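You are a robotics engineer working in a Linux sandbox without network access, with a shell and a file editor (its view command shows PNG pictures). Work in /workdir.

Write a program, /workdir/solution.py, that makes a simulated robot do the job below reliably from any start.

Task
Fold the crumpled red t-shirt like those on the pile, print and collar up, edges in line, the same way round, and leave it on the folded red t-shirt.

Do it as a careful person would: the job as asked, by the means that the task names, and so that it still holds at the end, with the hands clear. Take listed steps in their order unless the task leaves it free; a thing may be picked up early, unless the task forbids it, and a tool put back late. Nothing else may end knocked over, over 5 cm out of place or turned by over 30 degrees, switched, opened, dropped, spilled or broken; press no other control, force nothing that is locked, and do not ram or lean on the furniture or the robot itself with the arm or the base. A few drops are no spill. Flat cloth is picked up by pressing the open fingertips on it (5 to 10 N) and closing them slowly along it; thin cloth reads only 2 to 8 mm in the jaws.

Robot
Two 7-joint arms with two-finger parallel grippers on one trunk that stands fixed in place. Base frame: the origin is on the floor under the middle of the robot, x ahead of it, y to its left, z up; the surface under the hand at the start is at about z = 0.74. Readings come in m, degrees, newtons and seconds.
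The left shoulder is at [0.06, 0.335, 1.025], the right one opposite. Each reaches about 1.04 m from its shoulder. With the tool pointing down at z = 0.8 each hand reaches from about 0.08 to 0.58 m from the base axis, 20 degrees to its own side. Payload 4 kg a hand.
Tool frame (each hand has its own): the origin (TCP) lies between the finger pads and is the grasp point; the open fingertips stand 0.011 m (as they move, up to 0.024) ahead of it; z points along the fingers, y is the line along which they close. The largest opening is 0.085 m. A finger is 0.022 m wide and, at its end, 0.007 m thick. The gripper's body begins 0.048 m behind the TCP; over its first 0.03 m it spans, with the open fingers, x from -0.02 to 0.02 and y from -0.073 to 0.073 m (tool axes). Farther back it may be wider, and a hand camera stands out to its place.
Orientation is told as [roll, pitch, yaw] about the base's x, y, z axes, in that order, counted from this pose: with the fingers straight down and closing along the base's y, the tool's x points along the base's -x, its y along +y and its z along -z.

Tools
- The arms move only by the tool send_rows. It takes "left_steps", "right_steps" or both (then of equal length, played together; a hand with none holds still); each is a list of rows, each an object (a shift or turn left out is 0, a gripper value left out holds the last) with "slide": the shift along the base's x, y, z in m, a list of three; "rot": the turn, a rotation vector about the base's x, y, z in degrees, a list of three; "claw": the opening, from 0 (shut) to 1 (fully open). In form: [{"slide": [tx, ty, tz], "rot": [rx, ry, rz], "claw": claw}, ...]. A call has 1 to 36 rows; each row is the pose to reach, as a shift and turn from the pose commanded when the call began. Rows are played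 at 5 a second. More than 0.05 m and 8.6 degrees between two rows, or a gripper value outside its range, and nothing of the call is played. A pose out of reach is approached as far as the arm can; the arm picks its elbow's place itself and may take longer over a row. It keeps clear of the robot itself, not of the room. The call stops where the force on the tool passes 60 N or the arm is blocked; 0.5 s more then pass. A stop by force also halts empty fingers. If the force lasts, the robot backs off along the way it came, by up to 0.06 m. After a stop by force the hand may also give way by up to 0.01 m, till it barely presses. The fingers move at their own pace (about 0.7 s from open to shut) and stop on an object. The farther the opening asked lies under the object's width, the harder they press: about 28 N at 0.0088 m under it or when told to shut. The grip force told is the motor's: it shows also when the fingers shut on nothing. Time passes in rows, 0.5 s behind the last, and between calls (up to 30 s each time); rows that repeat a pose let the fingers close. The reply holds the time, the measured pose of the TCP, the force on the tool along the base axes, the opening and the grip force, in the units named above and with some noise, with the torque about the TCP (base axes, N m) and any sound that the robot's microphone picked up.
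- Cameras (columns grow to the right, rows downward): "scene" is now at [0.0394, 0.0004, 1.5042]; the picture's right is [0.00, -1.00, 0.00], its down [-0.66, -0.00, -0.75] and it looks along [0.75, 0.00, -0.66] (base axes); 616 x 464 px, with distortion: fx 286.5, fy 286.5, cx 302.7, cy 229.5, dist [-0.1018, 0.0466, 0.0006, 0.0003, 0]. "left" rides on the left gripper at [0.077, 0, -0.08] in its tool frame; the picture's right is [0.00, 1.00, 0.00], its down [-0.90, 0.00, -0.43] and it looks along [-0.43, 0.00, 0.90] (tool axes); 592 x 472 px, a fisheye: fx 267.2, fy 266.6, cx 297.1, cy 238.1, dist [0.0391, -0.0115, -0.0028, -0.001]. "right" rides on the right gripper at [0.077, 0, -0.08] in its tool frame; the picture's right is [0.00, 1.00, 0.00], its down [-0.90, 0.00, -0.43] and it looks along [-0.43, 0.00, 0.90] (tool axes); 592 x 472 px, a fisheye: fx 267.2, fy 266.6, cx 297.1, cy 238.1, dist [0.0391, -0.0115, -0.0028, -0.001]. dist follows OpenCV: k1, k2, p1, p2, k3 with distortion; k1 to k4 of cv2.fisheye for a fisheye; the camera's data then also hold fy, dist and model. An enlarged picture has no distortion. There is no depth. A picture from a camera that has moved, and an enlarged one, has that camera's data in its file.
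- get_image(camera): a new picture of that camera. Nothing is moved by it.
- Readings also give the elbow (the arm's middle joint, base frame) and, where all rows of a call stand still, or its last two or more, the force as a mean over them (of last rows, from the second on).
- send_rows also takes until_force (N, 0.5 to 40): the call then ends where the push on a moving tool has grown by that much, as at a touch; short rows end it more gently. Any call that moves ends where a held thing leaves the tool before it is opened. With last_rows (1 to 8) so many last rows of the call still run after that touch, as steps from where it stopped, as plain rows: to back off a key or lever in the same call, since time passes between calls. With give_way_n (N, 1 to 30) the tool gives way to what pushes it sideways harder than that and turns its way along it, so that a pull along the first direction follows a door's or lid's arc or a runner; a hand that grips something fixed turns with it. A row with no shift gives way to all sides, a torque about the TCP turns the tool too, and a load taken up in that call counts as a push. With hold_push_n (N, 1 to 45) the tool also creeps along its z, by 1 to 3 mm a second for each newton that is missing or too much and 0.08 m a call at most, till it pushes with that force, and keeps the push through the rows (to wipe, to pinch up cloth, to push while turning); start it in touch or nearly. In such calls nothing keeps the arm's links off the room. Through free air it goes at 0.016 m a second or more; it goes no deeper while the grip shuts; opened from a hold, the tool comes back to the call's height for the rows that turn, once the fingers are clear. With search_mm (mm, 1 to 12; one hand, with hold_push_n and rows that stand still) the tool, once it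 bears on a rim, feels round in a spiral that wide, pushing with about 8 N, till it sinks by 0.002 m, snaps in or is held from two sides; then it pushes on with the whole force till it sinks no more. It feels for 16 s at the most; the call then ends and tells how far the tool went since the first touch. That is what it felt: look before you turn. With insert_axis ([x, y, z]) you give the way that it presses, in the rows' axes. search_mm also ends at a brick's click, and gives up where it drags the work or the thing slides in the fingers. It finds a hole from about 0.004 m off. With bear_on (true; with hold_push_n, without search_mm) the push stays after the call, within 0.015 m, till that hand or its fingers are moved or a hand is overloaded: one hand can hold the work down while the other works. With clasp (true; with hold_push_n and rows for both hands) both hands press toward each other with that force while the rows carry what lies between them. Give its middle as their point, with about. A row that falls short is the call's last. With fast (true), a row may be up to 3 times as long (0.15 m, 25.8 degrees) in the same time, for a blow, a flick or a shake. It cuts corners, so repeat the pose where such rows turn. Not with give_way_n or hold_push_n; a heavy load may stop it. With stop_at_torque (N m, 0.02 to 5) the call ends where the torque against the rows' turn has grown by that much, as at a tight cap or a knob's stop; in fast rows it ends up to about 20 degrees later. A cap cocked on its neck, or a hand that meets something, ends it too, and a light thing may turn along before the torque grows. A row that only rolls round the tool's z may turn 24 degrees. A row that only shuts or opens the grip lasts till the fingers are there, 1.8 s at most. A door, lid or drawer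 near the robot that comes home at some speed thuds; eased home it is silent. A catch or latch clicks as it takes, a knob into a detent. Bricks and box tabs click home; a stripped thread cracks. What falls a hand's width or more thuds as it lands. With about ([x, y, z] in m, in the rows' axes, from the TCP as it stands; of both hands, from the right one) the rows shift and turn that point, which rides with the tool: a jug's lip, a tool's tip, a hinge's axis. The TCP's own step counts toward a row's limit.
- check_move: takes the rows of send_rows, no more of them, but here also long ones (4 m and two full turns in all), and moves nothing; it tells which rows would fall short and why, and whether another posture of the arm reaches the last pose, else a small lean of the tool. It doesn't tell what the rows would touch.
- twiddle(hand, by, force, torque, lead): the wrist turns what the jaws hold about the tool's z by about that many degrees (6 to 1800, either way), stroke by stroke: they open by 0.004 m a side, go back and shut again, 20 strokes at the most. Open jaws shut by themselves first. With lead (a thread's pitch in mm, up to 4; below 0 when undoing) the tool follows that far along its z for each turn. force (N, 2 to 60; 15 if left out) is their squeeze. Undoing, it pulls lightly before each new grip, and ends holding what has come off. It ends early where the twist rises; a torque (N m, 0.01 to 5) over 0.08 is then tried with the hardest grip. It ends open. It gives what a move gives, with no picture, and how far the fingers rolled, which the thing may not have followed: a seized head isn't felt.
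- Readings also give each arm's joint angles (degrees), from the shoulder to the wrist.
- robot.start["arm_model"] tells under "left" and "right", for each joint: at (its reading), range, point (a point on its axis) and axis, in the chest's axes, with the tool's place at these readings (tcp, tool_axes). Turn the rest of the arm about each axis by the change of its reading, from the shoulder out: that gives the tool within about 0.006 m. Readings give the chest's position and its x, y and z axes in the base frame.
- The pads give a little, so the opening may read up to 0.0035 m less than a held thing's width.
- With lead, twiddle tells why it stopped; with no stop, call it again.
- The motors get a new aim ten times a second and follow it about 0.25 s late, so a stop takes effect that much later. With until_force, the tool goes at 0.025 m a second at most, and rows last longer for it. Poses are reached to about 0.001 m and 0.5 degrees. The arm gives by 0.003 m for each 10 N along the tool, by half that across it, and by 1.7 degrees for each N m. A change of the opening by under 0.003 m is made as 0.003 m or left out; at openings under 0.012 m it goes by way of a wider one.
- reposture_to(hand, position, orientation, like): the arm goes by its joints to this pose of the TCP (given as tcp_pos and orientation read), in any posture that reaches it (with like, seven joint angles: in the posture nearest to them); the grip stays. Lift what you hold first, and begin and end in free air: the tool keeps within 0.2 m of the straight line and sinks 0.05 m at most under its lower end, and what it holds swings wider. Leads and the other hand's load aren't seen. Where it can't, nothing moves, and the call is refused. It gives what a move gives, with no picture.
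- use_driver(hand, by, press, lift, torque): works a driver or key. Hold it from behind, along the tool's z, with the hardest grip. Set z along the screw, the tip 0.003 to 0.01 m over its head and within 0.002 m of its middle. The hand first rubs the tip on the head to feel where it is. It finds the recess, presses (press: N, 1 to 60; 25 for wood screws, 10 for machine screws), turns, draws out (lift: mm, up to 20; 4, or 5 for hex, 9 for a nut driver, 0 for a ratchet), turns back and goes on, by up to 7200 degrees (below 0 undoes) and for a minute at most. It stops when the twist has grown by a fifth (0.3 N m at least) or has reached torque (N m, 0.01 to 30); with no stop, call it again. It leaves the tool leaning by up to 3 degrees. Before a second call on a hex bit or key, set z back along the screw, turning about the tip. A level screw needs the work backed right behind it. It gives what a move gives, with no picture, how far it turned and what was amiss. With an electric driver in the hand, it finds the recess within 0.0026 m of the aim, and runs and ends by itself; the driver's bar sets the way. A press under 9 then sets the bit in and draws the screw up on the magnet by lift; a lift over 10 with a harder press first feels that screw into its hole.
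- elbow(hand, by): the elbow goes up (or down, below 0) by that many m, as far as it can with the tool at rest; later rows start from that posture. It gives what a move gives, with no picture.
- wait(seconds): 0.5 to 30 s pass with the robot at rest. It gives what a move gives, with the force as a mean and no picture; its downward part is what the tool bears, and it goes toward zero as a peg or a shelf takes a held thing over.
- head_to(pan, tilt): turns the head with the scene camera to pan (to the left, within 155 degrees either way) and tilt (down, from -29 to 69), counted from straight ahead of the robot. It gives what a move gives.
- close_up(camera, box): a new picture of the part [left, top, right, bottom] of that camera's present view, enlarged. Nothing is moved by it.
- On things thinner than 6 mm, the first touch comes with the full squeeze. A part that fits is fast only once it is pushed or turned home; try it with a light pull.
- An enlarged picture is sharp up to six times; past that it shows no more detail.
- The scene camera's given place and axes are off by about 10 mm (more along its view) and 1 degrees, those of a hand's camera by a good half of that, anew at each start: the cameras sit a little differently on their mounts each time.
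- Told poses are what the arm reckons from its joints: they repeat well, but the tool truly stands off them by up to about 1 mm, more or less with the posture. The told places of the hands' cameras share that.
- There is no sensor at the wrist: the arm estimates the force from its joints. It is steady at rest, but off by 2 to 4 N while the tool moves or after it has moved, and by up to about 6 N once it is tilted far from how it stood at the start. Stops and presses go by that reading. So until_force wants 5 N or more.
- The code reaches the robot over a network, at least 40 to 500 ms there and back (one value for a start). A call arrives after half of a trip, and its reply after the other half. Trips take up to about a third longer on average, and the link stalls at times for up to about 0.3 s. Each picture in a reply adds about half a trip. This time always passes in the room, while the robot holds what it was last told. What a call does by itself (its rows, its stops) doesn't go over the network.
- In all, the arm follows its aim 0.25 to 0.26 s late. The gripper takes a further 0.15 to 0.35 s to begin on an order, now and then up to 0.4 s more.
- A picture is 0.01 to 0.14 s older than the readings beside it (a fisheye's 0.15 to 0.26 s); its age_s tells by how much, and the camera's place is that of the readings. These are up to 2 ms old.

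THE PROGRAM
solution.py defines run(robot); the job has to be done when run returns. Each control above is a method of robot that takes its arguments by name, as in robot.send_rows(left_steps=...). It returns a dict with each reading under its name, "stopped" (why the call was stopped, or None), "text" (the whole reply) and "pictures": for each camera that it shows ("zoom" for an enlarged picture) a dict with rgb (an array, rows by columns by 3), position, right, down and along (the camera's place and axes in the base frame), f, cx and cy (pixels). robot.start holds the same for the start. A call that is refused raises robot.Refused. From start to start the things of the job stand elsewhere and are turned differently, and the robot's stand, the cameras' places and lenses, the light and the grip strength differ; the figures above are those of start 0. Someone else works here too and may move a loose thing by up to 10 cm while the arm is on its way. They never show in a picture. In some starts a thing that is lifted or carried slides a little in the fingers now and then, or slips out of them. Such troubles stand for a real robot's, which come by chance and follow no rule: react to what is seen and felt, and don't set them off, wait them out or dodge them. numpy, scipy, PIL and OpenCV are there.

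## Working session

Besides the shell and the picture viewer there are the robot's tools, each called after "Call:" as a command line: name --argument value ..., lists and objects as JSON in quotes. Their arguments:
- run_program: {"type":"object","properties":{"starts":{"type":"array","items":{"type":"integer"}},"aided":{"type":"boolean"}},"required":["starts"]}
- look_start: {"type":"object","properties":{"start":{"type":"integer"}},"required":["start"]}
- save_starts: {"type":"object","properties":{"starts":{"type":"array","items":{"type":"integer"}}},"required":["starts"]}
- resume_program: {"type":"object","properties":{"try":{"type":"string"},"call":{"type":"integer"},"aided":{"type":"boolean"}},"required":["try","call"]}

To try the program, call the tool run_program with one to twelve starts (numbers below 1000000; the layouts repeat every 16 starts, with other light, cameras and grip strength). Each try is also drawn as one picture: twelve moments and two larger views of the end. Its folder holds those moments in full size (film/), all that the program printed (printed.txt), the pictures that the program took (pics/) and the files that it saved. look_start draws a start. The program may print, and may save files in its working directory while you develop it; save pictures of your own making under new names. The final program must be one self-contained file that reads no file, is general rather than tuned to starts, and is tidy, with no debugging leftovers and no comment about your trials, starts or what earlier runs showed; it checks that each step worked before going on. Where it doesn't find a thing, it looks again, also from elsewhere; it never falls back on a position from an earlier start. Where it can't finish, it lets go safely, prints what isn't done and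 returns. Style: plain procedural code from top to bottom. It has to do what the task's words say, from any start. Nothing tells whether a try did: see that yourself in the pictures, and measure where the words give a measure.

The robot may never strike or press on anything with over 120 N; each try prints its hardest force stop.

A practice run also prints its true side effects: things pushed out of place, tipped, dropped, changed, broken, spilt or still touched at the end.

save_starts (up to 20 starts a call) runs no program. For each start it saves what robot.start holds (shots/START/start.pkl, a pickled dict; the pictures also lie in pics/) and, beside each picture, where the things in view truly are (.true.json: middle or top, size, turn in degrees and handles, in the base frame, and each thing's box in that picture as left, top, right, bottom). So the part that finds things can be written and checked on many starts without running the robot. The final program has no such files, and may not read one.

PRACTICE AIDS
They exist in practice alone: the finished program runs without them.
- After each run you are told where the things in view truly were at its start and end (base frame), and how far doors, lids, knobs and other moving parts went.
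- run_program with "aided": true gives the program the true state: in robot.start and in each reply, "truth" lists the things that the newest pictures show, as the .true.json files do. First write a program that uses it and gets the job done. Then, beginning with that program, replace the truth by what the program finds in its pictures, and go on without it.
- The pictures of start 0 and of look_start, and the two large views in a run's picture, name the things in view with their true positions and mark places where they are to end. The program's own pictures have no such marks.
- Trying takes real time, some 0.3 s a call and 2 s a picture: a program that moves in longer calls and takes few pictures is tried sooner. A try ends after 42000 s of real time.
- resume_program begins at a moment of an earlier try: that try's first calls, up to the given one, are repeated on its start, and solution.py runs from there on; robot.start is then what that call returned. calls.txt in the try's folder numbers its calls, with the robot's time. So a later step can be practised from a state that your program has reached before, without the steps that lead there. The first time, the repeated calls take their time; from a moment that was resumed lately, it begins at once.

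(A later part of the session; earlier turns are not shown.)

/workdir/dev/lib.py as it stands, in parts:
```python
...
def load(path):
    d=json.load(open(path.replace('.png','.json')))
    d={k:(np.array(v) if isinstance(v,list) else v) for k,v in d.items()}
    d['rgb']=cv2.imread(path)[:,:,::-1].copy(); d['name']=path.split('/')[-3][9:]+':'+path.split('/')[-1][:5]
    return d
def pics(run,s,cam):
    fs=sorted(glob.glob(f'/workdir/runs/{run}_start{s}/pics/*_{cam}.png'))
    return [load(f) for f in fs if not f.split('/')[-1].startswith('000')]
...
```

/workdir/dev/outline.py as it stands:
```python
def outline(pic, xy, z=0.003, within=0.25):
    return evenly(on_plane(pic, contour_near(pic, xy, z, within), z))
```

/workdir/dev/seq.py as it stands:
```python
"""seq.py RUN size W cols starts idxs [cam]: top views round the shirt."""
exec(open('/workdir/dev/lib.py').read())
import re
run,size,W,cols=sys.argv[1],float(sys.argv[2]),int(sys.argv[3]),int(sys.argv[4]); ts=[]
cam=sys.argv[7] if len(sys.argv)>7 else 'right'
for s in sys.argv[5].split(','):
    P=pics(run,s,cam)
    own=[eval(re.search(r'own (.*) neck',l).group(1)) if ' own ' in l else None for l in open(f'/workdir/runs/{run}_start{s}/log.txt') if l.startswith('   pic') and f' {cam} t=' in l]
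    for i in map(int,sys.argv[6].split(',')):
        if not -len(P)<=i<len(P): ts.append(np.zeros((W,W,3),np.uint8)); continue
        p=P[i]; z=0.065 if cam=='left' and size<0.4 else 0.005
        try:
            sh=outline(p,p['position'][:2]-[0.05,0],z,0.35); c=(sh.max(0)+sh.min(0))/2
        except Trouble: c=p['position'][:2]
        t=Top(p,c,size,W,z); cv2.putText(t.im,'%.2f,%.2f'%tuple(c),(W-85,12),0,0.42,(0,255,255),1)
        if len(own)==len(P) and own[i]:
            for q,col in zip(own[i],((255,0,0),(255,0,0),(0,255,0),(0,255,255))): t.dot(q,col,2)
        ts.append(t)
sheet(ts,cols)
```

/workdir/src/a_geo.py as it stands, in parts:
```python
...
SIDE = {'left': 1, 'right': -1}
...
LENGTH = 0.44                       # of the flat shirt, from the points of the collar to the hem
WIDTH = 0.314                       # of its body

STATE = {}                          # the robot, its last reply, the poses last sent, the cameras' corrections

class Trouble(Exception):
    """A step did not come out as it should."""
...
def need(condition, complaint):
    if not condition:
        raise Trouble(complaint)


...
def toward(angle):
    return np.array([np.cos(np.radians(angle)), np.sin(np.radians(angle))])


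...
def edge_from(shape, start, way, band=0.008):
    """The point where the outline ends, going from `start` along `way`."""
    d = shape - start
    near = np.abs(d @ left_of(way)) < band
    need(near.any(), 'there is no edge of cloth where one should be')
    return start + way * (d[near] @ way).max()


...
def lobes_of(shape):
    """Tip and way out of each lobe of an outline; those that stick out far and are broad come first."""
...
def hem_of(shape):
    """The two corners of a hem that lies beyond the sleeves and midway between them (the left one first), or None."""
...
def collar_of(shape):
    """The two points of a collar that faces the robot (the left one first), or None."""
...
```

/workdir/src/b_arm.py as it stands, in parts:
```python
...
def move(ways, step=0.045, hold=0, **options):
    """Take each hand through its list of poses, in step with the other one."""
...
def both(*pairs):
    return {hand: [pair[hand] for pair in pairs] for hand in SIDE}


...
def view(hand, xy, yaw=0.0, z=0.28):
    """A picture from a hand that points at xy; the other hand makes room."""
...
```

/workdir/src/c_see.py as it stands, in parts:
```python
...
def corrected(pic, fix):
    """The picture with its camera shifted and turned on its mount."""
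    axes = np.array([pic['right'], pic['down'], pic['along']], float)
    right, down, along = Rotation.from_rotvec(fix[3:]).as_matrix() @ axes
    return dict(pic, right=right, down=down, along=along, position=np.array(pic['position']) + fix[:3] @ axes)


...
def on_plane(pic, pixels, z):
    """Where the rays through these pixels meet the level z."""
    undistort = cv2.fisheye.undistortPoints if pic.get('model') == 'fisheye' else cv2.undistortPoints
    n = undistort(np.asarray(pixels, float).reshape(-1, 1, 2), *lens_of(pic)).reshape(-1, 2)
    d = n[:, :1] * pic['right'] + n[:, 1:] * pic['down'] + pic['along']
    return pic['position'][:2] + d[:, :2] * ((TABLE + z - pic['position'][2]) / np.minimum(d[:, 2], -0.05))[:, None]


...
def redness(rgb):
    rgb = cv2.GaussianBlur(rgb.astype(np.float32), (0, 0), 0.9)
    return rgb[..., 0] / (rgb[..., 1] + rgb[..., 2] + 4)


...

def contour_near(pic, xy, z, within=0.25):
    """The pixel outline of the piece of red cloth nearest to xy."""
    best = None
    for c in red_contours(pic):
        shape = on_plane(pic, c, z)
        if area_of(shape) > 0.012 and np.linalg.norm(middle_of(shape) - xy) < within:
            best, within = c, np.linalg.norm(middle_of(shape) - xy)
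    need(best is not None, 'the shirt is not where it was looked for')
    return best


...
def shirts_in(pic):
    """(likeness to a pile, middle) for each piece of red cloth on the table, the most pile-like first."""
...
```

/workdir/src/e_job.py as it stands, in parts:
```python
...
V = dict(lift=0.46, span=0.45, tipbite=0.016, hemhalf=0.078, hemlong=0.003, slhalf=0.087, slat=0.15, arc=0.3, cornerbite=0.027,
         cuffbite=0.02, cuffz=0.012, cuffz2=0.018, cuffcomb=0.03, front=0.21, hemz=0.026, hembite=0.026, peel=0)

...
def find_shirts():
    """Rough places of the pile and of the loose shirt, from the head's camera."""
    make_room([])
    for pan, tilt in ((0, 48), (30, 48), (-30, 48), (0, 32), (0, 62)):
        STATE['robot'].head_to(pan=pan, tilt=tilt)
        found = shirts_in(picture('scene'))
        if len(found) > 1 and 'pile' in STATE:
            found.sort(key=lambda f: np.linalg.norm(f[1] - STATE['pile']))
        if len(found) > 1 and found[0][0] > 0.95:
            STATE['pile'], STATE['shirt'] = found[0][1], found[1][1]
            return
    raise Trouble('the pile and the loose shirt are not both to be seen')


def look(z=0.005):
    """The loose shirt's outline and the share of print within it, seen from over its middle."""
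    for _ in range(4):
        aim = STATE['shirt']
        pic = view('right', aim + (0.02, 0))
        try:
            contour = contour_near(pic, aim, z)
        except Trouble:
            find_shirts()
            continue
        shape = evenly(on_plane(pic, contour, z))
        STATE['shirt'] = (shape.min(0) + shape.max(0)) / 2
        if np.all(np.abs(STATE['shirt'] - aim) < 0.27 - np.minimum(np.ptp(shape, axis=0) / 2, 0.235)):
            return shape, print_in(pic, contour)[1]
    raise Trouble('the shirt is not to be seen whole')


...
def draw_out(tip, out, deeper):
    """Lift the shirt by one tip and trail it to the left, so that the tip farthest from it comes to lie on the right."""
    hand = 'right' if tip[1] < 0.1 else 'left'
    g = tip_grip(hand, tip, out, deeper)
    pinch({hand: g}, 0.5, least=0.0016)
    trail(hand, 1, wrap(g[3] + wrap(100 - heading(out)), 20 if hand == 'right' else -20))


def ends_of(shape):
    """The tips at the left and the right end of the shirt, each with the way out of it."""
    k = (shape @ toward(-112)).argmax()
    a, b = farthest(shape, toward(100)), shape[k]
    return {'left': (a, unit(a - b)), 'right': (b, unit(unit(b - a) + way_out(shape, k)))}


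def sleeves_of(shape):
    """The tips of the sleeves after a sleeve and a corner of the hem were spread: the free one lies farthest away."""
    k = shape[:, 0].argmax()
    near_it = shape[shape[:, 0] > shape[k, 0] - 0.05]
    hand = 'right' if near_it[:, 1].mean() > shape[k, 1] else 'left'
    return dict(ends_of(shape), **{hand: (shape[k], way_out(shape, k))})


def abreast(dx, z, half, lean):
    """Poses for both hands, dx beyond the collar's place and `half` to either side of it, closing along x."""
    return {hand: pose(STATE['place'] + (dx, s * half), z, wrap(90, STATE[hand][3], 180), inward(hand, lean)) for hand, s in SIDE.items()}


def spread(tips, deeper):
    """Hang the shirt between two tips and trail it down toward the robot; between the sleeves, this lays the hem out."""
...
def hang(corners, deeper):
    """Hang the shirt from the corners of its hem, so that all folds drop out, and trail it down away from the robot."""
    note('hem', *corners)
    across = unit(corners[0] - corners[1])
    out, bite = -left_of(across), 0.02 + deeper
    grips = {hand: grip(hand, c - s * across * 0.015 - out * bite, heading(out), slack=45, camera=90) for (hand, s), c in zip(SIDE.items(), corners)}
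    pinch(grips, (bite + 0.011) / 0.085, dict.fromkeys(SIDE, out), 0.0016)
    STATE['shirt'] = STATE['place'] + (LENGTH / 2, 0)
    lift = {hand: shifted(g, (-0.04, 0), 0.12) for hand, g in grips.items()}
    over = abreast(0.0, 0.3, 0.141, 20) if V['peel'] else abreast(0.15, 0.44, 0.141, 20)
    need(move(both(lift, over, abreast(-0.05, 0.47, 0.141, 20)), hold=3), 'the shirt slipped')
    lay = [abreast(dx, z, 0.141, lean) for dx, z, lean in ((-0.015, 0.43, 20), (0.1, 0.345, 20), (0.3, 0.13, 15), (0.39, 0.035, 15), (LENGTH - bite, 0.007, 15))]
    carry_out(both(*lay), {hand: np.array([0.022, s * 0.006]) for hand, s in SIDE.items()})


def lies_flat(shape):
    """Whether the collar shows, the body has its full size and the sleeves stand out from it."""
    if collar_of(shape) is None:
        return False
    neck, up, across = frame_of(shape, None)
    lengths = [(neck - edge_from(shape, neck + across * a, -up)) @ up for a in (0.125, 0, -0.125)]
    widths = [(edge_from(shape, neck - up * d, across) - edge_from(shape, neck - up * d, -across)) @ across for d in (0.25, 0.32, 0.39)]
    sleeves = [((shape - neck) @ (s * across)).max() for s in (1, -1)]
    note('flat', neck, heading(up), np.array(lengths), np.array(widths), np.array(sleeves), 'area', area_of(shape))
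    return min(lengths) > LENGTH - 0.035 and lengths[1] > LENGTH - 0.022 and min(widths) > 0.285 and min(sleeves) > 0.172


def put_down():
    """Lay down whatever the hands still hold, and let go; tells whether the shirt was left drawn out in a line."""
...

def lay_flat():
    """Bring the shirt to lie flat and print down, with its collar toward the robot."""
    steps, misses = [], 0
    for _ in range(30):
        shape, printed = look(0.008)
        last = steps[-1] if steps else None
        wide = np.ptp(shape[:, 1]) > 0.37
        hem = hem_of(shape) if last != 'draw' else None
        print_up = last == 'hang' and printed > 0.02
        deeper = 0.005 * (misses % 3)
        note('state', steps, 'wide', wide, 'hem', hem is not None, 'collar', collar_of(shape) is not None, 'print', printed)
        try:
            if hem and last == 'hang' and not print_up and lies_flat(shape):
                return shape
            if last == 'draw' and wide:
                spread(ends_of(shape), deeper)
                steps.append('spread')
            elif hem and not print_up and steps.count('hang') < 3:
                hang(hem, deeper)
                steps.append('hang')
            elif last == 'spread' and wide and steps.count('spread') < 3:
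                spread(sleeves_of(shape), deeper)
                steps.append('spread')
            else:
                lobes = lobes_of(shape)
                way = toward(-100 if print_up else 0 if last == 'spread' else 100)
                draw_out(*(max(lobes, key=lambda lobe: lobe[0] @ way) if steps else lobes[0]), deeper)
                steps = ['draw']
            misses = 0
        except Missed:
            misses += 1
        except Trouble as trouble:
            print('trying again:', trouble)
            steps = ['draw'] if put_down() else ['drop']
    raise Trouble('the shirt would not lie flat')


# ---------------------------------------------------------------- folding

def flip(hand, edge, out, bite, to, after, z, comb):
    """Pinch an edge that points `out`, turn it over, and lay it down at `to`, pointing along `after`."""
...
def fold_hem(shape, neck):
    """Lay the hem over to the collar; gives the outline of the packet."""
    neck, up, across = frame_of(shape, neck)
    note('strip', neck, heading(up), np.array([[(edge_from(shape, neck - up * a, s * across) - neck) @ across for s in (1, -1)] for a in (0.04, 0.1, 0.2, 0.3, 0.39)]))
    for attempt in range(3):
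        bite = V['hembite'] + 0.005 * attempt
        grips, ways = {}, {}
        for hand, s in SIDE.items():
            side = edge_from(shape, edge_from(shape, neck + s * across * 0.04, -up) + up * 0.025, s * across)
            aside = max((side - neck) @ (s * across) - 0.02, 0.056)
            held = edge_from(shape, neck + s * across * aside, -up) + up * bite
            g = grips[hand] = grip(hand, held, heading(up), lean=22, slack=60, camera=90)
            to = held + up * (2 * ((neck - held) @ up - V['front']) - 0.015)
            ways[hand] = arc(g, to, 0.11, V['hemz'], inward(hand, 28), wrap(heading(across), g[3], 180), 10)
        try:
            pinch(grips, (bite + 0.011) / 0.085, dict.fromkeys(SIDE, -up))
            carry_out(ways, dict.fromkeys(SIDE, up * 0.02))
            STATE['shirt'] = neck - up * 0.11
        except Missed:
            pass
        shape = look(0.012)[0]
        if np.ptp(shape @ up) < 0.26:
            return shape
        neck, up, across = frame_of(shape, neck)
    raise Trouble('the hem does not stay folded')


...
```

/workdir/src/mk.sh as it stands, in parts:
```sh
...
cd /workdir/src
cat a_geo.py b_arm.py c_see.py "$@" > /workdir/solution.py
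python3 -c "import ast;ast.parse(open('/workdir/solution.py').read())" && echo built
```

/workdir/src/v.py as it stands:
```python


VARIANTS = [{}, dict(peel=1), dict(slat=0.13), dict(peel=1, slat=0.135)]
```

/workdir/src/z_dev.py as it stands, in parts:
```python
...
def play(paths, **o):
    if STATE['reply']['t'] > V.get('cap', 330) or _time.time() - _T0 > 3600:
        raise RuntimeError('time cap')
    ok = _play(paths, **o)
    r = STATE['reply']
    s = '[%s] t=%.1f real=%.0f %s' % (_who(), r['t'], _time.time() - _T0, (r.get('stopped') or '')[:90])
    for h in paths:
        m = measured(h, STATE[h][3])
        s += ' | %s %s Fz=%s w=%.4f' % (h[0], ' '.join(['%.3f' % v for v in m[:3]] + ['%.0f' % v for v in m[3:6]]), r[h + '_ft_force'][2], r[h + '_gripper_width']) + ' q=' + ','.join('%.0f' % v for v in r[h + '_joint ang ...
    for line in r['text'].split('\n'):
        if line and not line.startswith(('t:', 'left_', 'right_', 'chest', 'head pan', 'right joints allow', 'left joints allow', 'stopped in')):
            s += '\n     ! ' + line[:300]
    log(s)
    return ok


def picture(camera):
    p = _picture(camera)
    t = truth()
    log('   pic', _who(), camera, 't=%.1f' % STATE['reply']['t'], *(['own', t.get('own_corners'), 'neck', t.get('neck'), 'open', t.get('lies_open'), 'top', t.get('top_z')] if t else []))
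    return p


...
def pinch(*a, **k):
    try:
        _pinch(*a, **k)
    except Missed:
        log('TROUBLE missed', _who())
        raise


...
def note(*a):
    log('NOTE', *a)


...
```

View /tmp/m.png

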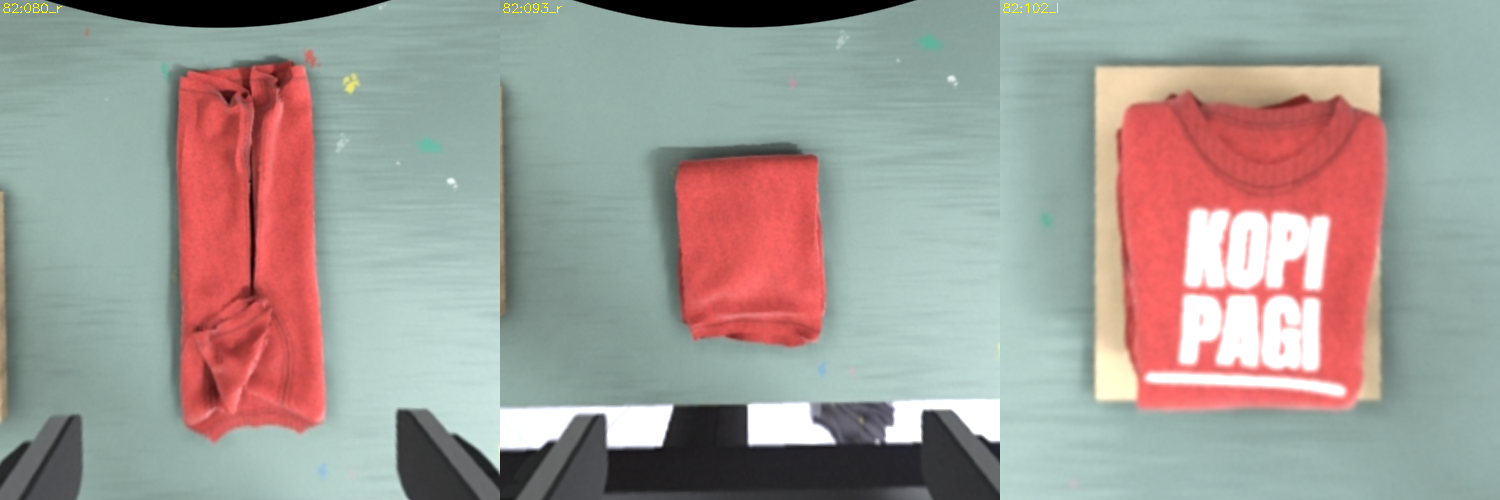

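```bash
cd /workdir/runs && for s in 108 111 99 96; do echo == $s; grep -E 'fold_hem|NOTE (strip|packet)' 029_start$s/log.txt | grep -v '  pic' | sed -e 's/ q=[-0-9,]*//g' | cut -c1-230; done; cd ../dev; python3 seq.py 029 0.5 480 4 108 -5,-4,-3,-1
```

```text
== 108
NOTE strip [0.375, -0.01] 174.984 [[0.087, -0.086], [0.083, -0.086], [0.081, -0.086], [0.078, -0.083], [0.077, -0.073]]
[pinch<pinch<fold_hem] t=148.7 real=2578  | l 0.792 0.015 0.086 -80 10 -33 Fz=2.6 w=0.0360 | r 0.793 -0.107 0.088 80 8 25 Fz=1.6 w=0.0372
[pinch<pinch<fold_hem] t=152.1 real=2759  | l 0.773 0.013 0.010 -80 6 -31 Fz=4.6 w=0.0027 | r 0.771 -0.101 0.008 80 4 24 Fz=0.9 w=0.0012
[carry_out<fold_hem] t=158.3 real=3100  | l 0.398 0.046 0.118 -95 0 -28 Fz=1.6 w=0.0296 | r 0.379 -0.067 0.119 85 -0 28 Fz=-1.4 w=0.0304
[view<look<fold_hem] t=161.5 real=3104  | r 0.504 -0.020 0.279 -0 0 0 Fz=0.5 w=0.0853 | l 0.459 0.450 0.280 -0 -0 0 Fz=2.6 w=0.0356
NOTE packet [0.483, -0.016] 173.202 0.209 0.183
== 111
NOTE strip [0.39, -0.003] 176.884 [[0.079, -0.089], [0.082, -0.09], [0.084, -0.088], [0.085, -0.086], [0.085, -0.08]]
[pinch<pinch<fold_hem] t=162.6 real=2918  | l 0.814 0.045 0.086 -73 13 -32 Fz=1.2 w=0.0360 | r 0.807 -0.085 0.085 72 12 26 Fz=0.0 w=0.0376
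[pinch<pinch<fold_hem] t=165.4 real=3007  | l 0.796 0.040 0.008 -73 9 -31 Fz=1.8 w=0.0020 | r 0.789 -0.081 0.009 72 8 25 Fz=0.6 w=0.0032
[carry_out<fold_hem] t=172.7 real=3308  | l 0.402 0.061 0.118 -93 -0 -28 Fz=1.9 w=0.0296 | r 0.395 -0.059 0.119 87 0 28 Fz=0.2 w=0.0299
[view<look<fold_hem] t=175.5 real=3311  | r 0.519 -0.009 0.281 -0 0 0 Fz=0.5 w=0.0848 | l 0.460 0.450 0.280 0 -0 -0 Fz=1.3 w=0.0355
NOTE packet [0.492, -0.007] 176.345 0.206 0.182
== 99
NOTE strip [0.37, -0.09] 176.179 [[0.082, -0.089], [0.079, -0.089], [0.075, -0.091], [0.083, -0.091], [0.079, -0.082]]
[pinch<pinch<fold_hem] t=160.1 real=2907  | l 0.795 -0.055 0.086 -74 13 -35 Fz=1.8 w=0.0363 | r 0.789 -0.180 0.084 81 7 22 Fz=-2.3 w=0.0372
[pinch<pinch<fold_hem] t=162.9 real=2985  | l 0.778 -0.059 0.009 -74 10 -33 Fz=1.8 w=0.0015 | r 0.771 -0.177 0.008 81 4 22 Fz=0.9 w=0.0033
[carry_out<fold_hem] t=170.2 real=3260  | l 0.383 -0.032 0.119 -94 0 -28 Fz=0.2 w=0.0297 | r 0.373 -0.151 0.118 86 -0 28 Fz=-0.1 w=0.0300
[view<look<fold_hem] t=173.6 real=3263  | r 0.500 -0.098 0.280 -0 0 0 Fz=0.0 w=0.0852 | l 0.460 0.450 0.280 -0 0 0 Fz=0.4 w=0.0357
NOTE packet [0.476, -0.097] 174.783 0.211 0.182
== 96
NOTE strip [0.463, -0.052] -174.385 [[0.073, -0.092], [0.075, -0.091], [0.075, -0.088], [0.082, -0.084], [0.083, -0.079]]
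[pinch<pinch<fold_hem] t=150.6 real=2903  | l 0.884 0.059 0.086 -59 25 -39 Fz=-2.5 w=0.0360 | r 0.892 -0.075 0.086 61 26 43 Fz=0.6 w=0.0367
[pinch<pinch<fold_hem] t=153.2 real=2979  | l 0.869 0.051 0.012 -59 23 -38 Fz=1.8 w=0.0032 | r 0.876 -0.069 0.011 61 24 42 Fz=-0.1 w=0.0025
[carry_out<fold_hem] t=159.6 real=3242  | l 0.455 0.010 0.118 -85 -0 -28 Fz=0.6 w=0.0302 | r 0.471 -0.109 0.118 96 0 28 Fz=-1.2 w=0.0295
[view<look<fold_hem] t=162.1 real=3246  | r 0.592 -0.042 0.279 -0 0 0 Fz=1.2 w=0.0853 | l 0.459 0.450 0.279 0 0 -0 Fz=0.2 w=0.0364
NOTE packet [0.568, -0.044] -174.824 0.208 0.18
```

View /tmp/m.png

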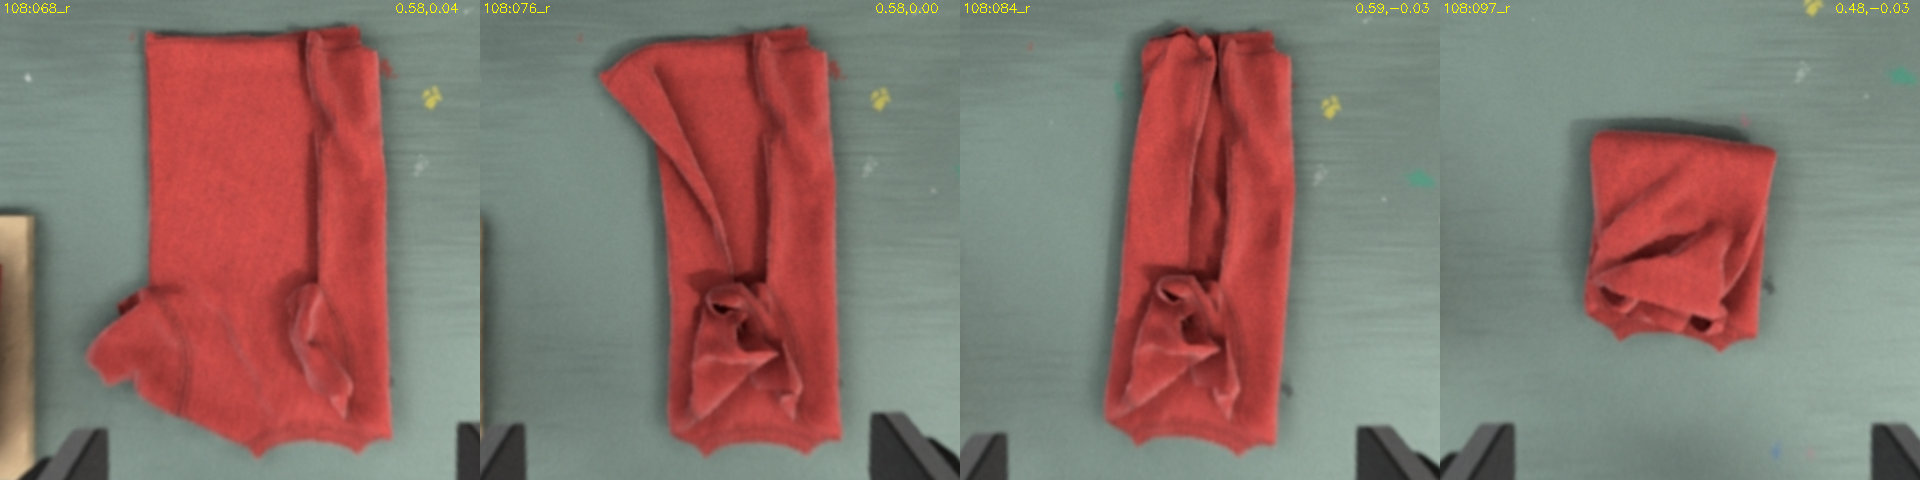

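```bash
cd /workdir/src && cp e_job.py ../dev/e_job_029.py && python3 - <<'E'
import re
c=open('c_see.py').read()
c=c.replace('''def contour_near(pic, xy, z, within=0.25):''','''def without_pile(pic):
    """The picture with the pile painted over, so that a shirt that touches it keeps an outline of its own."""
    rows, columns = np.nonzero(redness(pic['rgb']) > 0.7)
    rgb = pic['rgb'].copy()
    for z in (0.0, 0.055) if len(rows) else ():
        near = np.linalg.norm(on_plane(pic, np.c_[columns, rows], z) - STATE['pile'], axis=1) < PILE_RADIUS
        rgb[rows[near], columns[near]] = 60
    return dict(pic, rgb=rgb)


def contour_near(pic, xy, z, within=0.25):''')
open('c_see.py','w').write(c)
a=open('a_geo.py').read()
a=a.replace('''WIDTH = 0.314                       # of its body
''','''WIDTH = 0.314                       # of its body
PILE_RADIUS = 0.16                  # a circle this large takes in the pile
''')
open('a_geo.py','w').write(a)
e=open('e_job.py').read()
e=e.replace('''        found = shirts_in(picture('scene'))
        if len(found) > 1 and 'pile' in STATE:
            found.sort(key=lambda f: np.linalg.norm(f[1] - STATE['pile']))
        if len(found) > 1 and found[0][0] > 0.95:
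            STATE['pile'], STATE['shirt'] = found[0][1], found[1][1]
            return
''','''        pic = picture('scene')
        found = shirts_in(pic)
        if len(found) > 1 and 'pile' in STATE:
            found.sort(key=lambda f: np.linalg.norm(f[1] - STATE['pile']))
        if len(found) > 1 and found[0][0] > 0.95:
            STATE['pile'] = found[0][1]
        loose = shirts_in(without_pile(pic)) if 'pile' in STATE else []
        if loose:
            STATE['shirt'] = loose[0][1]
            return
''')
e=e.replace('''        pic = view('right', aim + (0.02, 0))
        try:''','''        pic = without_pile(view('right', aim + (0.02, 0)))
        try:''')
e=e.replace('''    over = abreast(0.0, 0.3, 0.141, 20) if V['peel'] else abreast(0.15, 0.44, 0.141, 20)
    need(move(both(lift, over, abreast''','''    need(move(both(lift, abreast(0.15, 0.44, 0.141, 20), abreast''')
e=e.replace('''def lies_flat(shape):
    """Whether the collar shows, the body has its full size and the sleeves stand out from it."""''','''def lies_flat(shape, slack):
    """Whether the collar shows, the body has its full size and the sleeves stand out from it."""''')
e=e.replace('''    return min(lengths) > LENGTH - 0.035 and lengths[1] > LENGTH - 0.022 and min(widths) > 0.285 and min(sleeves) > 0.172''',
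'''    return min(min(lengths) - (LENGTH - 0.035), lengths[1] - (LENGTH - 0.025), min(widths) - 0.29, min(sleeves) - 0.172) > -slack''')
old=e[e.index("def lay_flat():"):e.index("# ---------------------------------------------------------------- folding")]
new='''def lay_flat():
    """Bring the shirt to lie flat and print down, with its collar toward the robot."""
    steps, misses = [], 0
    for _ in range(30):
        shape, printed = look(0.008)
        last = steps[-1] if steps else None
        wide = np.ptp(shape[:, 1]) > 0.37
        hem = hem_of(shape) if last != 'draw' else None
        print_up = last == 'hang' and printed > 0.02
        at_pile = np.linalg.norm(shape - STATE['pile'], axis=1).min() < PILE_RADIUS + 0.005
        deeper = 0.005 * (misses % 3)
        note('state', steps, 'wide', wide, 'hem', hem is not None, 'collar', collar_of(shape) is not None, 'print', printed, 'at pile', at_pile)
        try:
            if at_pile:
                draw_out(*max(lobes_of(shape), key=lambda lobe: np.linalg.norm(lobe[0] - STATE['pile'])), deeper)
                steps = ['draw']
            elif hem and last == 'hang' and not print_up and lies_flat(shape, 0.009 * (steps.count('hang') - 1)):
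                return shape
            elif last == 'draw' and wide:
                spread(ends_of(shape), deeper)
                steps.append('spread')
            elif hem and not print_up and steps.count('hang') < 4:
                hang(hem, deeper)
                steps.append('hang')
            elif last == 'spread' and wide and steps.count('spread') < 3:
                spread(sleeves_of(shape), deeper)
                steps.append('spread')
            else:
                lobes = lobes_of(shape)
                way = toward(-100 if print_up else 0 if last == 'spread' else 100)
                draw_out(*(max(lobes, key=lambda lobe: lobe[0] @ way) if steps else lobes[0]), deeper)
                steps = ['draw']
            misses = 0
        except Missed:
            misses += 1
        except Trouble as trouble:
            print('trying again:', trouble)
            steps = ['draw'] if put_down() else ['drop']
    raise Trouble('the shirt would not lie flat')


'''
e=e.replace(old,new)
e=e.replace('''            held = edge_from(shape, neck + s * across * aside, -up) + up * bite
''','''            ends = [(neck - edge_from(shape, neck + s * across * (aside + d), -up, 0.003)) @ up for d in (-0.004, 0.004, 0.011)]
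            held = neck + s * across * aside - up * (max(min(ends), max(ends) - 0.012) - bite)
''')
e=e.replace('''            pinch(grips, (bite + 0.011) / 0.085, dict.fromkeys(SIDE, -up))''','''            pinch(grips, (bite + 0.018) / 0.085, dict.fromkeys(SIDE, -up))''')
e=e.replace(", peel=0)",")")
open('e_job.py','w').write(e)
E
echo "
VARIANTS = [{}, dict(hembite=0.032)]" > v.py
sed -i 's/_T0 > 3600/_T0 > 7500/' z_dev.py
./mk.sh d_grip.py e_job.py v.py z_dev.py; cd ../dev; cat t10.py; cat mock.py | head -120
```

```text
built
from mock import *
os.makedirs('/tmp/mk',exist_ok=True); os.chdir('/tmp/mk')
RED=(150,55,55)
class M2(Mock):
    def reposture_to(s,hand,position,orientation,like):
        s.r=dict(s.r); s.q[hand],e=kin.ik(hand,np.array(position),Rotation.from_euler('xyz',orientation,degrees=True),like)
        s.r[hand+'_joint angles']=s.q[hand].tolist(); return s.r
    def get_image(s,camera):
        keep=s.r; r=Mock.get_image(s,camera); s.r=keep
        return {'pictures':r['pictures']}
for n in [int(a) for a in sys.argv[1:]] or (1,3,4,5,8,0,9,12,13):
    g=runpy.run_path('/workdir/solution.py'); G=g['run'].__globals__
    m=M2(n); T=m.start['truth']; px,py,_=T[0]['top']; c=np.array(T[1]['centre'][:2]); tw=G['toward']; f=tw(T[0]['yaw']+90); l=G['left_of'](f)
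    def rect(c,f,a,b): l=G['left_of'](f); return np.array([c+f*a*i/2+l*b*j/2 for i,j in((1,1),(1,-1),(-1,-1),(-1,1))])
    P=np.array([px,py]); e=px-0.25
    base=[(np.array([[e-0.18,-0.6],[e,-0.6],[e,0.9],[e-0.18,0.9]]),0,(200,200,210)),(rect(P,f,0.22,0.18),0.054,RED),(rect(P-f*0.03,f,0.1,0.09),0.054,(220,220,220))]
    d=G['unit'](np.array(T[1]['own_corners'][3][:2])-c)
    def put(p,z=0.005): m.polys=base+[(np.array(p),z,RED)]
    put([c+tw(G['heading'](d)+a)*r for a,r in ((-10,.135),(10,.135),(50,.09),(120,.1),(180,.11),(240,.1),(300,.09))])
    def after(name,fn):
        o=G[name]
        def w(*a,**k):
            m.tag=name; r=o(*a,**k); fn(*a); m.tag='after '+name; return r
        G[name]=w
    S=G['STATE']
    def drawn(*a):
        e=S['shirt']+tw(100)*0.22; put([e+[0,.01],e+[.08,-.15],e+[.12,-.36],e+[.08,-.45],e+[-.04,-.3],e+[-.03,-.1]])
    after('draw_out',drawn)
    after('spread',lambda *a: put(S['place']+[0.03,0]+np.array([[0,0.24],[.06,.22],[.07,.155],[.34,.155],[.35,-.155],[.07,-.155],[.06,-.22],[0,-.24]])))
    half=[(0.44,0.155),(0.187,0.157),(0.186,0.2),(0.109,0.2),(0.051,0.135),(0,0.052),(0.02,0.025)]
    sides={}
    def show(): put(S['place']+np.array(sides[1]+[(a,-b) for a,b in sides[-1][::-1]]),0.003)
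    def flat(*a): sides[1]=list(half); sides[-1]=list(half); show()
    after('hang',flat)
    def flipped(hand,*a):
        s=G['SIDE'][hand]
        sides[s]=[(0.44,0.08),(0.385,0.15),(0.29,0.09),(0.02,0.085)]+half[-2:] if len(sides[s])==7 else [(0.44,0.076),(0.02,0.085)]+half[-2:]
        show()
    after('flip',flipped)
    o=G['carry_out']
    def co(ways,*a,o=o,**k):
        o(ways,*a,**k)
        if len(ways)==2 and len(ways['left'])==10: put(rect(S['place']+[0.11,0],tw(0),0.215,0.18),0.012)
    G['carry_out']=co
    after('deliver',lambda *a: put(rect(P,f,0.22,0.18),0.065) or m.polys.append((rect(P-f*0.03,f,0.1,0.09),0.065,(220,220,220))))
    print('start',n); open('log.txt','w').close()
    g['run'](m); print('  t',round(m.r['t']),'calls',m.n); os.rename('log.txt',f'log{n}.txt')
"""Kinematic stand-in: checks row limits, reach and clearance with the local arm model."""
import sys, json, pickle, numpy as np, runpy, os
from scipy.spatial.transform import Rotation
sys.path.insert(0,'/workdir/dev')
import kin
def spheres(h,q):
    P,A,pts,ax=kin.fk(h,q,True)
    x,y,z=A.T; W=P-0.3095*z
    out=[]
    def seg(a,b,r,name,n=6):
        for t in np.linspace(0,1,n): out.append((a+(b-a)*t,r,name))
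    seg(pts[1],pts[3],0.055,'upper'); seg(pts[3],W,0.05,'fore'); seg(W,P-0.11*z,0.047,'wrist')
    seg(P-0.065*z-0.045*y,P-0.065*z+0.045*y,0.024,'link',4); seg(P-0.04*z,P+0.012*z,0.016,'finger',3)
    seg(P+0.077*x-0.09*z-0.03*y,P+0.077*x-0.09*z+0.03*y,0.025,'cam',3)
    return np.array([o[0] for o in out]),np.array([o[1] for o in out]),[o[2] for o in out]
class Mock:
    class Refused(Exception): pass
    def __init__(s,n,truth_fn=None):
        s.start=pickle.load(open(f'/workdir/shots/{n}/start.pkl','rb'))
        s.start['truth']=json.load(open(f'/workdir/shots/{n}/pics/000_scene.true.json'))['things']
        s.r=dict(s.start); s.tf=truth_fn; s.n=0; s.tag=''; s.polys=[]; s.err=np.array([0.004,-0.003,0.005,0.006,-0.005,0.007])
        s.R={h:Rotation.from_euler('xyz',s.r[h+'_orientation'],degrees=True) for h in('left','right')}
        s.P={h:np.array(s.r[h+'_tcp_pos']) for h in s.R}
        s.q={h:np.array(s.r[h+'_joint angles']) for h in s.R}
    def send_rows(s,**k):
        s.r=dict(s.r); s.r['text']=''; s.n+=1
        f=3 if k.get('fast') else 1
        hands=[h for h in s.R if k.get(h+'_steps')]
        n=len(k[hands[0]+'_steps']); assert n<=36 and all(len(k[h+'_steps'])==n for h in hands)
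        P0,R0=dict(s.P),dict(s.R); notes={}
        def note(key,val,msg):
            if val>notes.get(key,(0,))[0]: notes[key]=(val,msg)
        for i in range(n):
            for h in hands:
                row=k[h+'_steps'][i]
                p1=P0[h]+row.get('slide',[0,0,0]); r1=Rotation.from_rotvec(row.get('rot',[0,0,0]),degrees=True)*R0[h]
                assert np.linalg.norm(p1-s.P[h])<=0.05*f and np.degrees((r1*s.R[h].inv()).magnitude())<=8.6*f,(s.n,h,i)
                s.P[h],s.R[h]=p1,r1
                s.q[h],e=kin.ik(h,p1,r1,s.q[h])
                note('s'+h,e-0.004,f'SHORT {h} row {i} by {e:.3f} at {p1.round(3)} q={s.q[h].round()}')
                note('j'+h,abs(s.q[h][6])-160,f'J7 {h} row {i} q={s.q[h].round()}')
                if 'claw' in row: s.r[h+'_gripper_width']=max(0.004,row['claw']*0.085)
            a,b=spheres('left',s.q['left']),spheres('right',s.q['right'])
            D=np.linalg.norm(a[0][:,None]-b[0][None],axis=2)-a[1][:,None]-b[1][None]
            ia,ib=np.unravel_index(D.argmin(),D.shape)
            note('c',0.025-D.min(),f'CLOSE row {i} {D.min():.3f} {a[2][ia]}-{b[2][ib]}')
            for h,sp in (('left',a),('right',b)):
                z=np.array([p[2]-r-0.74 if nm!='finger' else 1 for p,r,nm in zip(*sp)])
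                note('t'+h,0.015-z.min(),f'LOW {h} row {i} {z.min():.3f} {sp[2][z.argmin()]}')
        for v,msg in notes.values(): print('   call',s.n,s.tag,msg)
        for h in hands:
            s.r[h+'_tcp_pos']=s.P[h].tolist(); s.r[h+'_orientation']=s.R[h].as_euler('xyz',degrees=True).tolist(); s.r[h+'_joint angles']=s.q[h].tolist()
        s.r['t']+=0.2*n+0.8
        return s.r
    def head_to(s,**k): return s.r
    def close_up(s,**k): return s.r
    def get_image(s,camera):
        import cam, cv2
        pic=dict(s.start['pictures'][camera])
        if camera!='scene':
            p0=s.start['pictures'][camera]; R0=Rotation.from_euler('xyz',s.start[camera+'_orientation'],degrees=True); D=s.R[camera]*R0.inv()
            for k in ('right','down','along'): pic[k]=D.apply(p0[k])
            pic['position']=s.P[camera]+D.apply(p0['position']-np.array(s.start[camera+'_tcp_pos']))
        ax=np.array([pic['right'],pic['down'],pic['along']]); n=Rotation.from_rotvec(s.err[3:]).as_matrix()@ax
        true=dict(pic,right=n[0],down=n[1],along=n[2],position=pic['position']+s.err[:3]@ax)
        im=np.zeros_like(pic['rgb']); im[:]=(80,92,85)
        for poly,z,col in s.polys:
            L=np.vstack([np.linspace(a,b,20) for a,b in zip(poly,np.roll(poly,-1,0))])
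            uv=cam.project(true,np.c_[L,np.full(len(L),0.74+z)])
            cv2.fillPoly(im,[np.clip(uv*16,-1e6,1e6).round().astype(np.int32)],col,cv2.LINE_AA,4)
        pic['rgb']=im; s.r=dict(s.r,pictures={camera:pic})
        return s.r
def tagged(G,m):
    play=G['play']
    def p(paths,tag='',**kw):
        m.tag=tag; return play(paths,tag=tag,**kw)
    G['play']=p
```

```bash
cd /workdir/dev && cat lib.py | head -40; cat > t11.py <<'E'
exec(open('/workdir/dev/lib.py').read())
import pickle,time
for s in range(32):
    st=pickle.load(open(f'/workdir/shots/{s}/start.pkl','rb')); T=json.load(open(f'/workdir/shots/{s}/pics/000_scene.true.json'))['things']
    pic=corrected(st['pictures']['scene'],np.zeros(6)); f=shirts_in(pic)
    if len(f)<2: print(s,'few',f); continue
    STATE['pile']=f[0][1]; t=time.time(); l=shirts_in(without_pile(pic))
    print(s,len(l),(f[0][1]-T[0]['top'][:2]).round(3),(l[0][1]-T[1]['centre'][:2]).round(3),round(time.time()-t,2),end=' | ')
P=pics('029','103','scene'); STATE['pile']=shirts_in(P[1])[0][1]
print([ (len(shirts_in(p)),shirts_in(without_pile(p))) for p in P[2:5]])
p=pics('029','103','right')[-1]; t=time.time(); q=without_pile(p); print(time.time()-t)
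cv2.imwrite('/tmp/m.png',np.hstack([q['rgb'][:464,:,::-1],without_pile(P[2])['rgb'][...,::-1]]))
E
python3 t11.py; python3 t10.py 0 2 5 7 8 12 14
```

```text
import glob, json, sys
for _f in ('a_geo','b_arm','c_see'): exec(open(f'/workdir/src/{_f}.py').read())
exec(open('/workdir/dev/outline.py').read())
def load(path):
    d=json.load(open(path.replace('.png','.json')))
    d={k:(np.array(v) if isinstance(v,list) else v) for k,v in d.items()}
    d['rgb']=cv2.imread(path)[:,:,::-1].copy(); d['name']=path.split('/')[-3][9:]+':'+path.split('/')[-1][:5]
    return d
def pics(run,s,cam):
    fs=sorted(glob.glob(f'/workdir/runs/{run}_start{s}/pics/*_{cam}.png'))
    return [load(f) for f in fs if not f.split('/')[-1].startswith('000')]
class Top:
    def __init__(s,pic,c,size,W,z,gain=1.3):
        s.c=np.array(c,float); s.r=size/W; s.W=W
        s.im=np.clip(colours_at(pic,grid(s.c,toward(180),size,size,s.r),z)*gain,0,255).astype(np.uint8)[:W,:W,::-1].copy()
        cv2.putText(s.im,pic['name'],(2,12),0,0.42,(0,255,255),1)
    def px(s,p):
        q=(s.c-np.array(p)[...,:2])/s.r+s.W/2; return q[...,::-1].round().astype(np.int32)
    def line(s,p,col=(0,255,255),closed=True): cv2.polylines(s.im,[s.px(p)],closed,col,1)
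    def dot(s,p,col=(255,255,0),r=3): cv2.circle(s.im,tuple(int(v) for v in s.px(p)),r,col,1)
def sheet(ts,cols):
    ims=[t.im if hasattr(t,'im') else t for t in ts]
    while len(ims)%cols: ims.append(ims[0]*0)
    cv2.imwrite('/tmp/m.png',np.vstack([np.hstack(ims[i:i+cols]) for i in range(0,len(ims),cols)]))
def things(s): return json.load(open(f'/workdir/shots/{s%16}/pics/000_scene.true.json'))['things']
0 1 [0.014 0.003] [0.023 0.006] 0.02 | 1 1 [-0.008  0.002] [-0.014  0.025] 0.02 | 2 1 [ 0.02  -0.002] [-0.005 -0.004] 0.02 | 3 1 [0.014 0.012] [-0.002  0.028] 0.02 | 4 1 [ 0.004 -0.017] [-0.011 -0.006] 0.02 | 5 1 [0.034 0.022] [0.03  0.006] 0.02 | 6 1 [-0.014 -0.02 ] [-0.035  0.003] 0.01 | 7 1 [-0.021  0.014] [-0.035  0.026] 0.02 | 8 1 [-0.008 -0.002] [-0.009  0.017] 0.01 | 9 1 [0.002 0.003] [ 0.003 -0.004] 0.02 | 10 1 [-0.006 -0.028] [ 0.001 -0.021] 0.02 | 11 1 [-0.002 -0.014] [-0.023  0.002] 0.01 | 12 1 [ 0.014 -0.008] [ 0.006 -0.008] 0.02 | 13 1 [ 0.012 -0.004] [-0.005  0.006] 0.02 | 14 1 [-0.007 -0.011] [-0.007 -0.008] 0.02 | 15 1 [0.026 0.018] [0.026 0.023] 0.01 | 16 1 [-0.03  -0.022] [-0.033 -0.007] 0.02 | 17 1 [0.013 0.023] [0.012 0.016] 0.02 | 18 1 [-0.007  0.01 ] [-0.007  0.014] 0.01 | 19 1 [-0.007  0.01 ] [-0.01   0.009] 0.02 | 20 1 [-0.003  0.012] [-0.014  0.005] 0.02 | 21 1 [-0.012  0.022] [-0.019  0.014] 0.02 | 22 1 [0.01  0.022] [-0.006  0.019] 0.02 | 23 1 [0.014 0.008] [0.003 0.012] 0.02 | 24 1 [-0.003  0.   ] [-0.024  0.019] 0.01 | 25 1 [-0.004  0.   ] [-0.001  0.009] 0.01 | 26 1 [-0.018  0.006] [-0.032  0.029] 0.02 | 27 1 [-0.008 -0.022] [-0.007 -0.011] 0.01 | 28 1 [-0.002  0.016] [-0.005  0.035] 0.02 | 29 1 [0.    0.004] [-0.007  0.011] 0.01 | 30 1 [-0.009 -0.017] [-0.009 -0.011] 0.02 | 31 1 [-0.014  0.02 ] [-0.01   0.012] 0.01 | [(1, [(np.float64(1.0228500393651503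), array([0.55317061, 0.42179616])), (np.float64(0.7692183640321835), array([0.53822765, 0.04009079]))]), (1, [(np.float64(0.7561225609051486), array([0.56745051, 0.03613052]))]), (1, [(np.float64(1.0425226670355905), array([0.56258072, 0.42860972])), (np.float64(0.7806433955317208), array([0.54977997, 0.04098291]))])]
0.009486198425292969
start 0
the shirt lies folded on the pile
  t 153 calls 57
start 2
the shirt lies folded on the pile
  t 150 calls 57
start 5
the shirt lies folded on the pile
  t 151 calls 57
start 7
the shirt lies folded on the pile
  t 149 calls 57
start 8
the shirt lies folded on the pile
  t 152 calls 57
start 12
the shirt lies folded on the pile
  t 151 calls 57
start 14
the shirt lies folded on the pile
  t 152 calls 57
```

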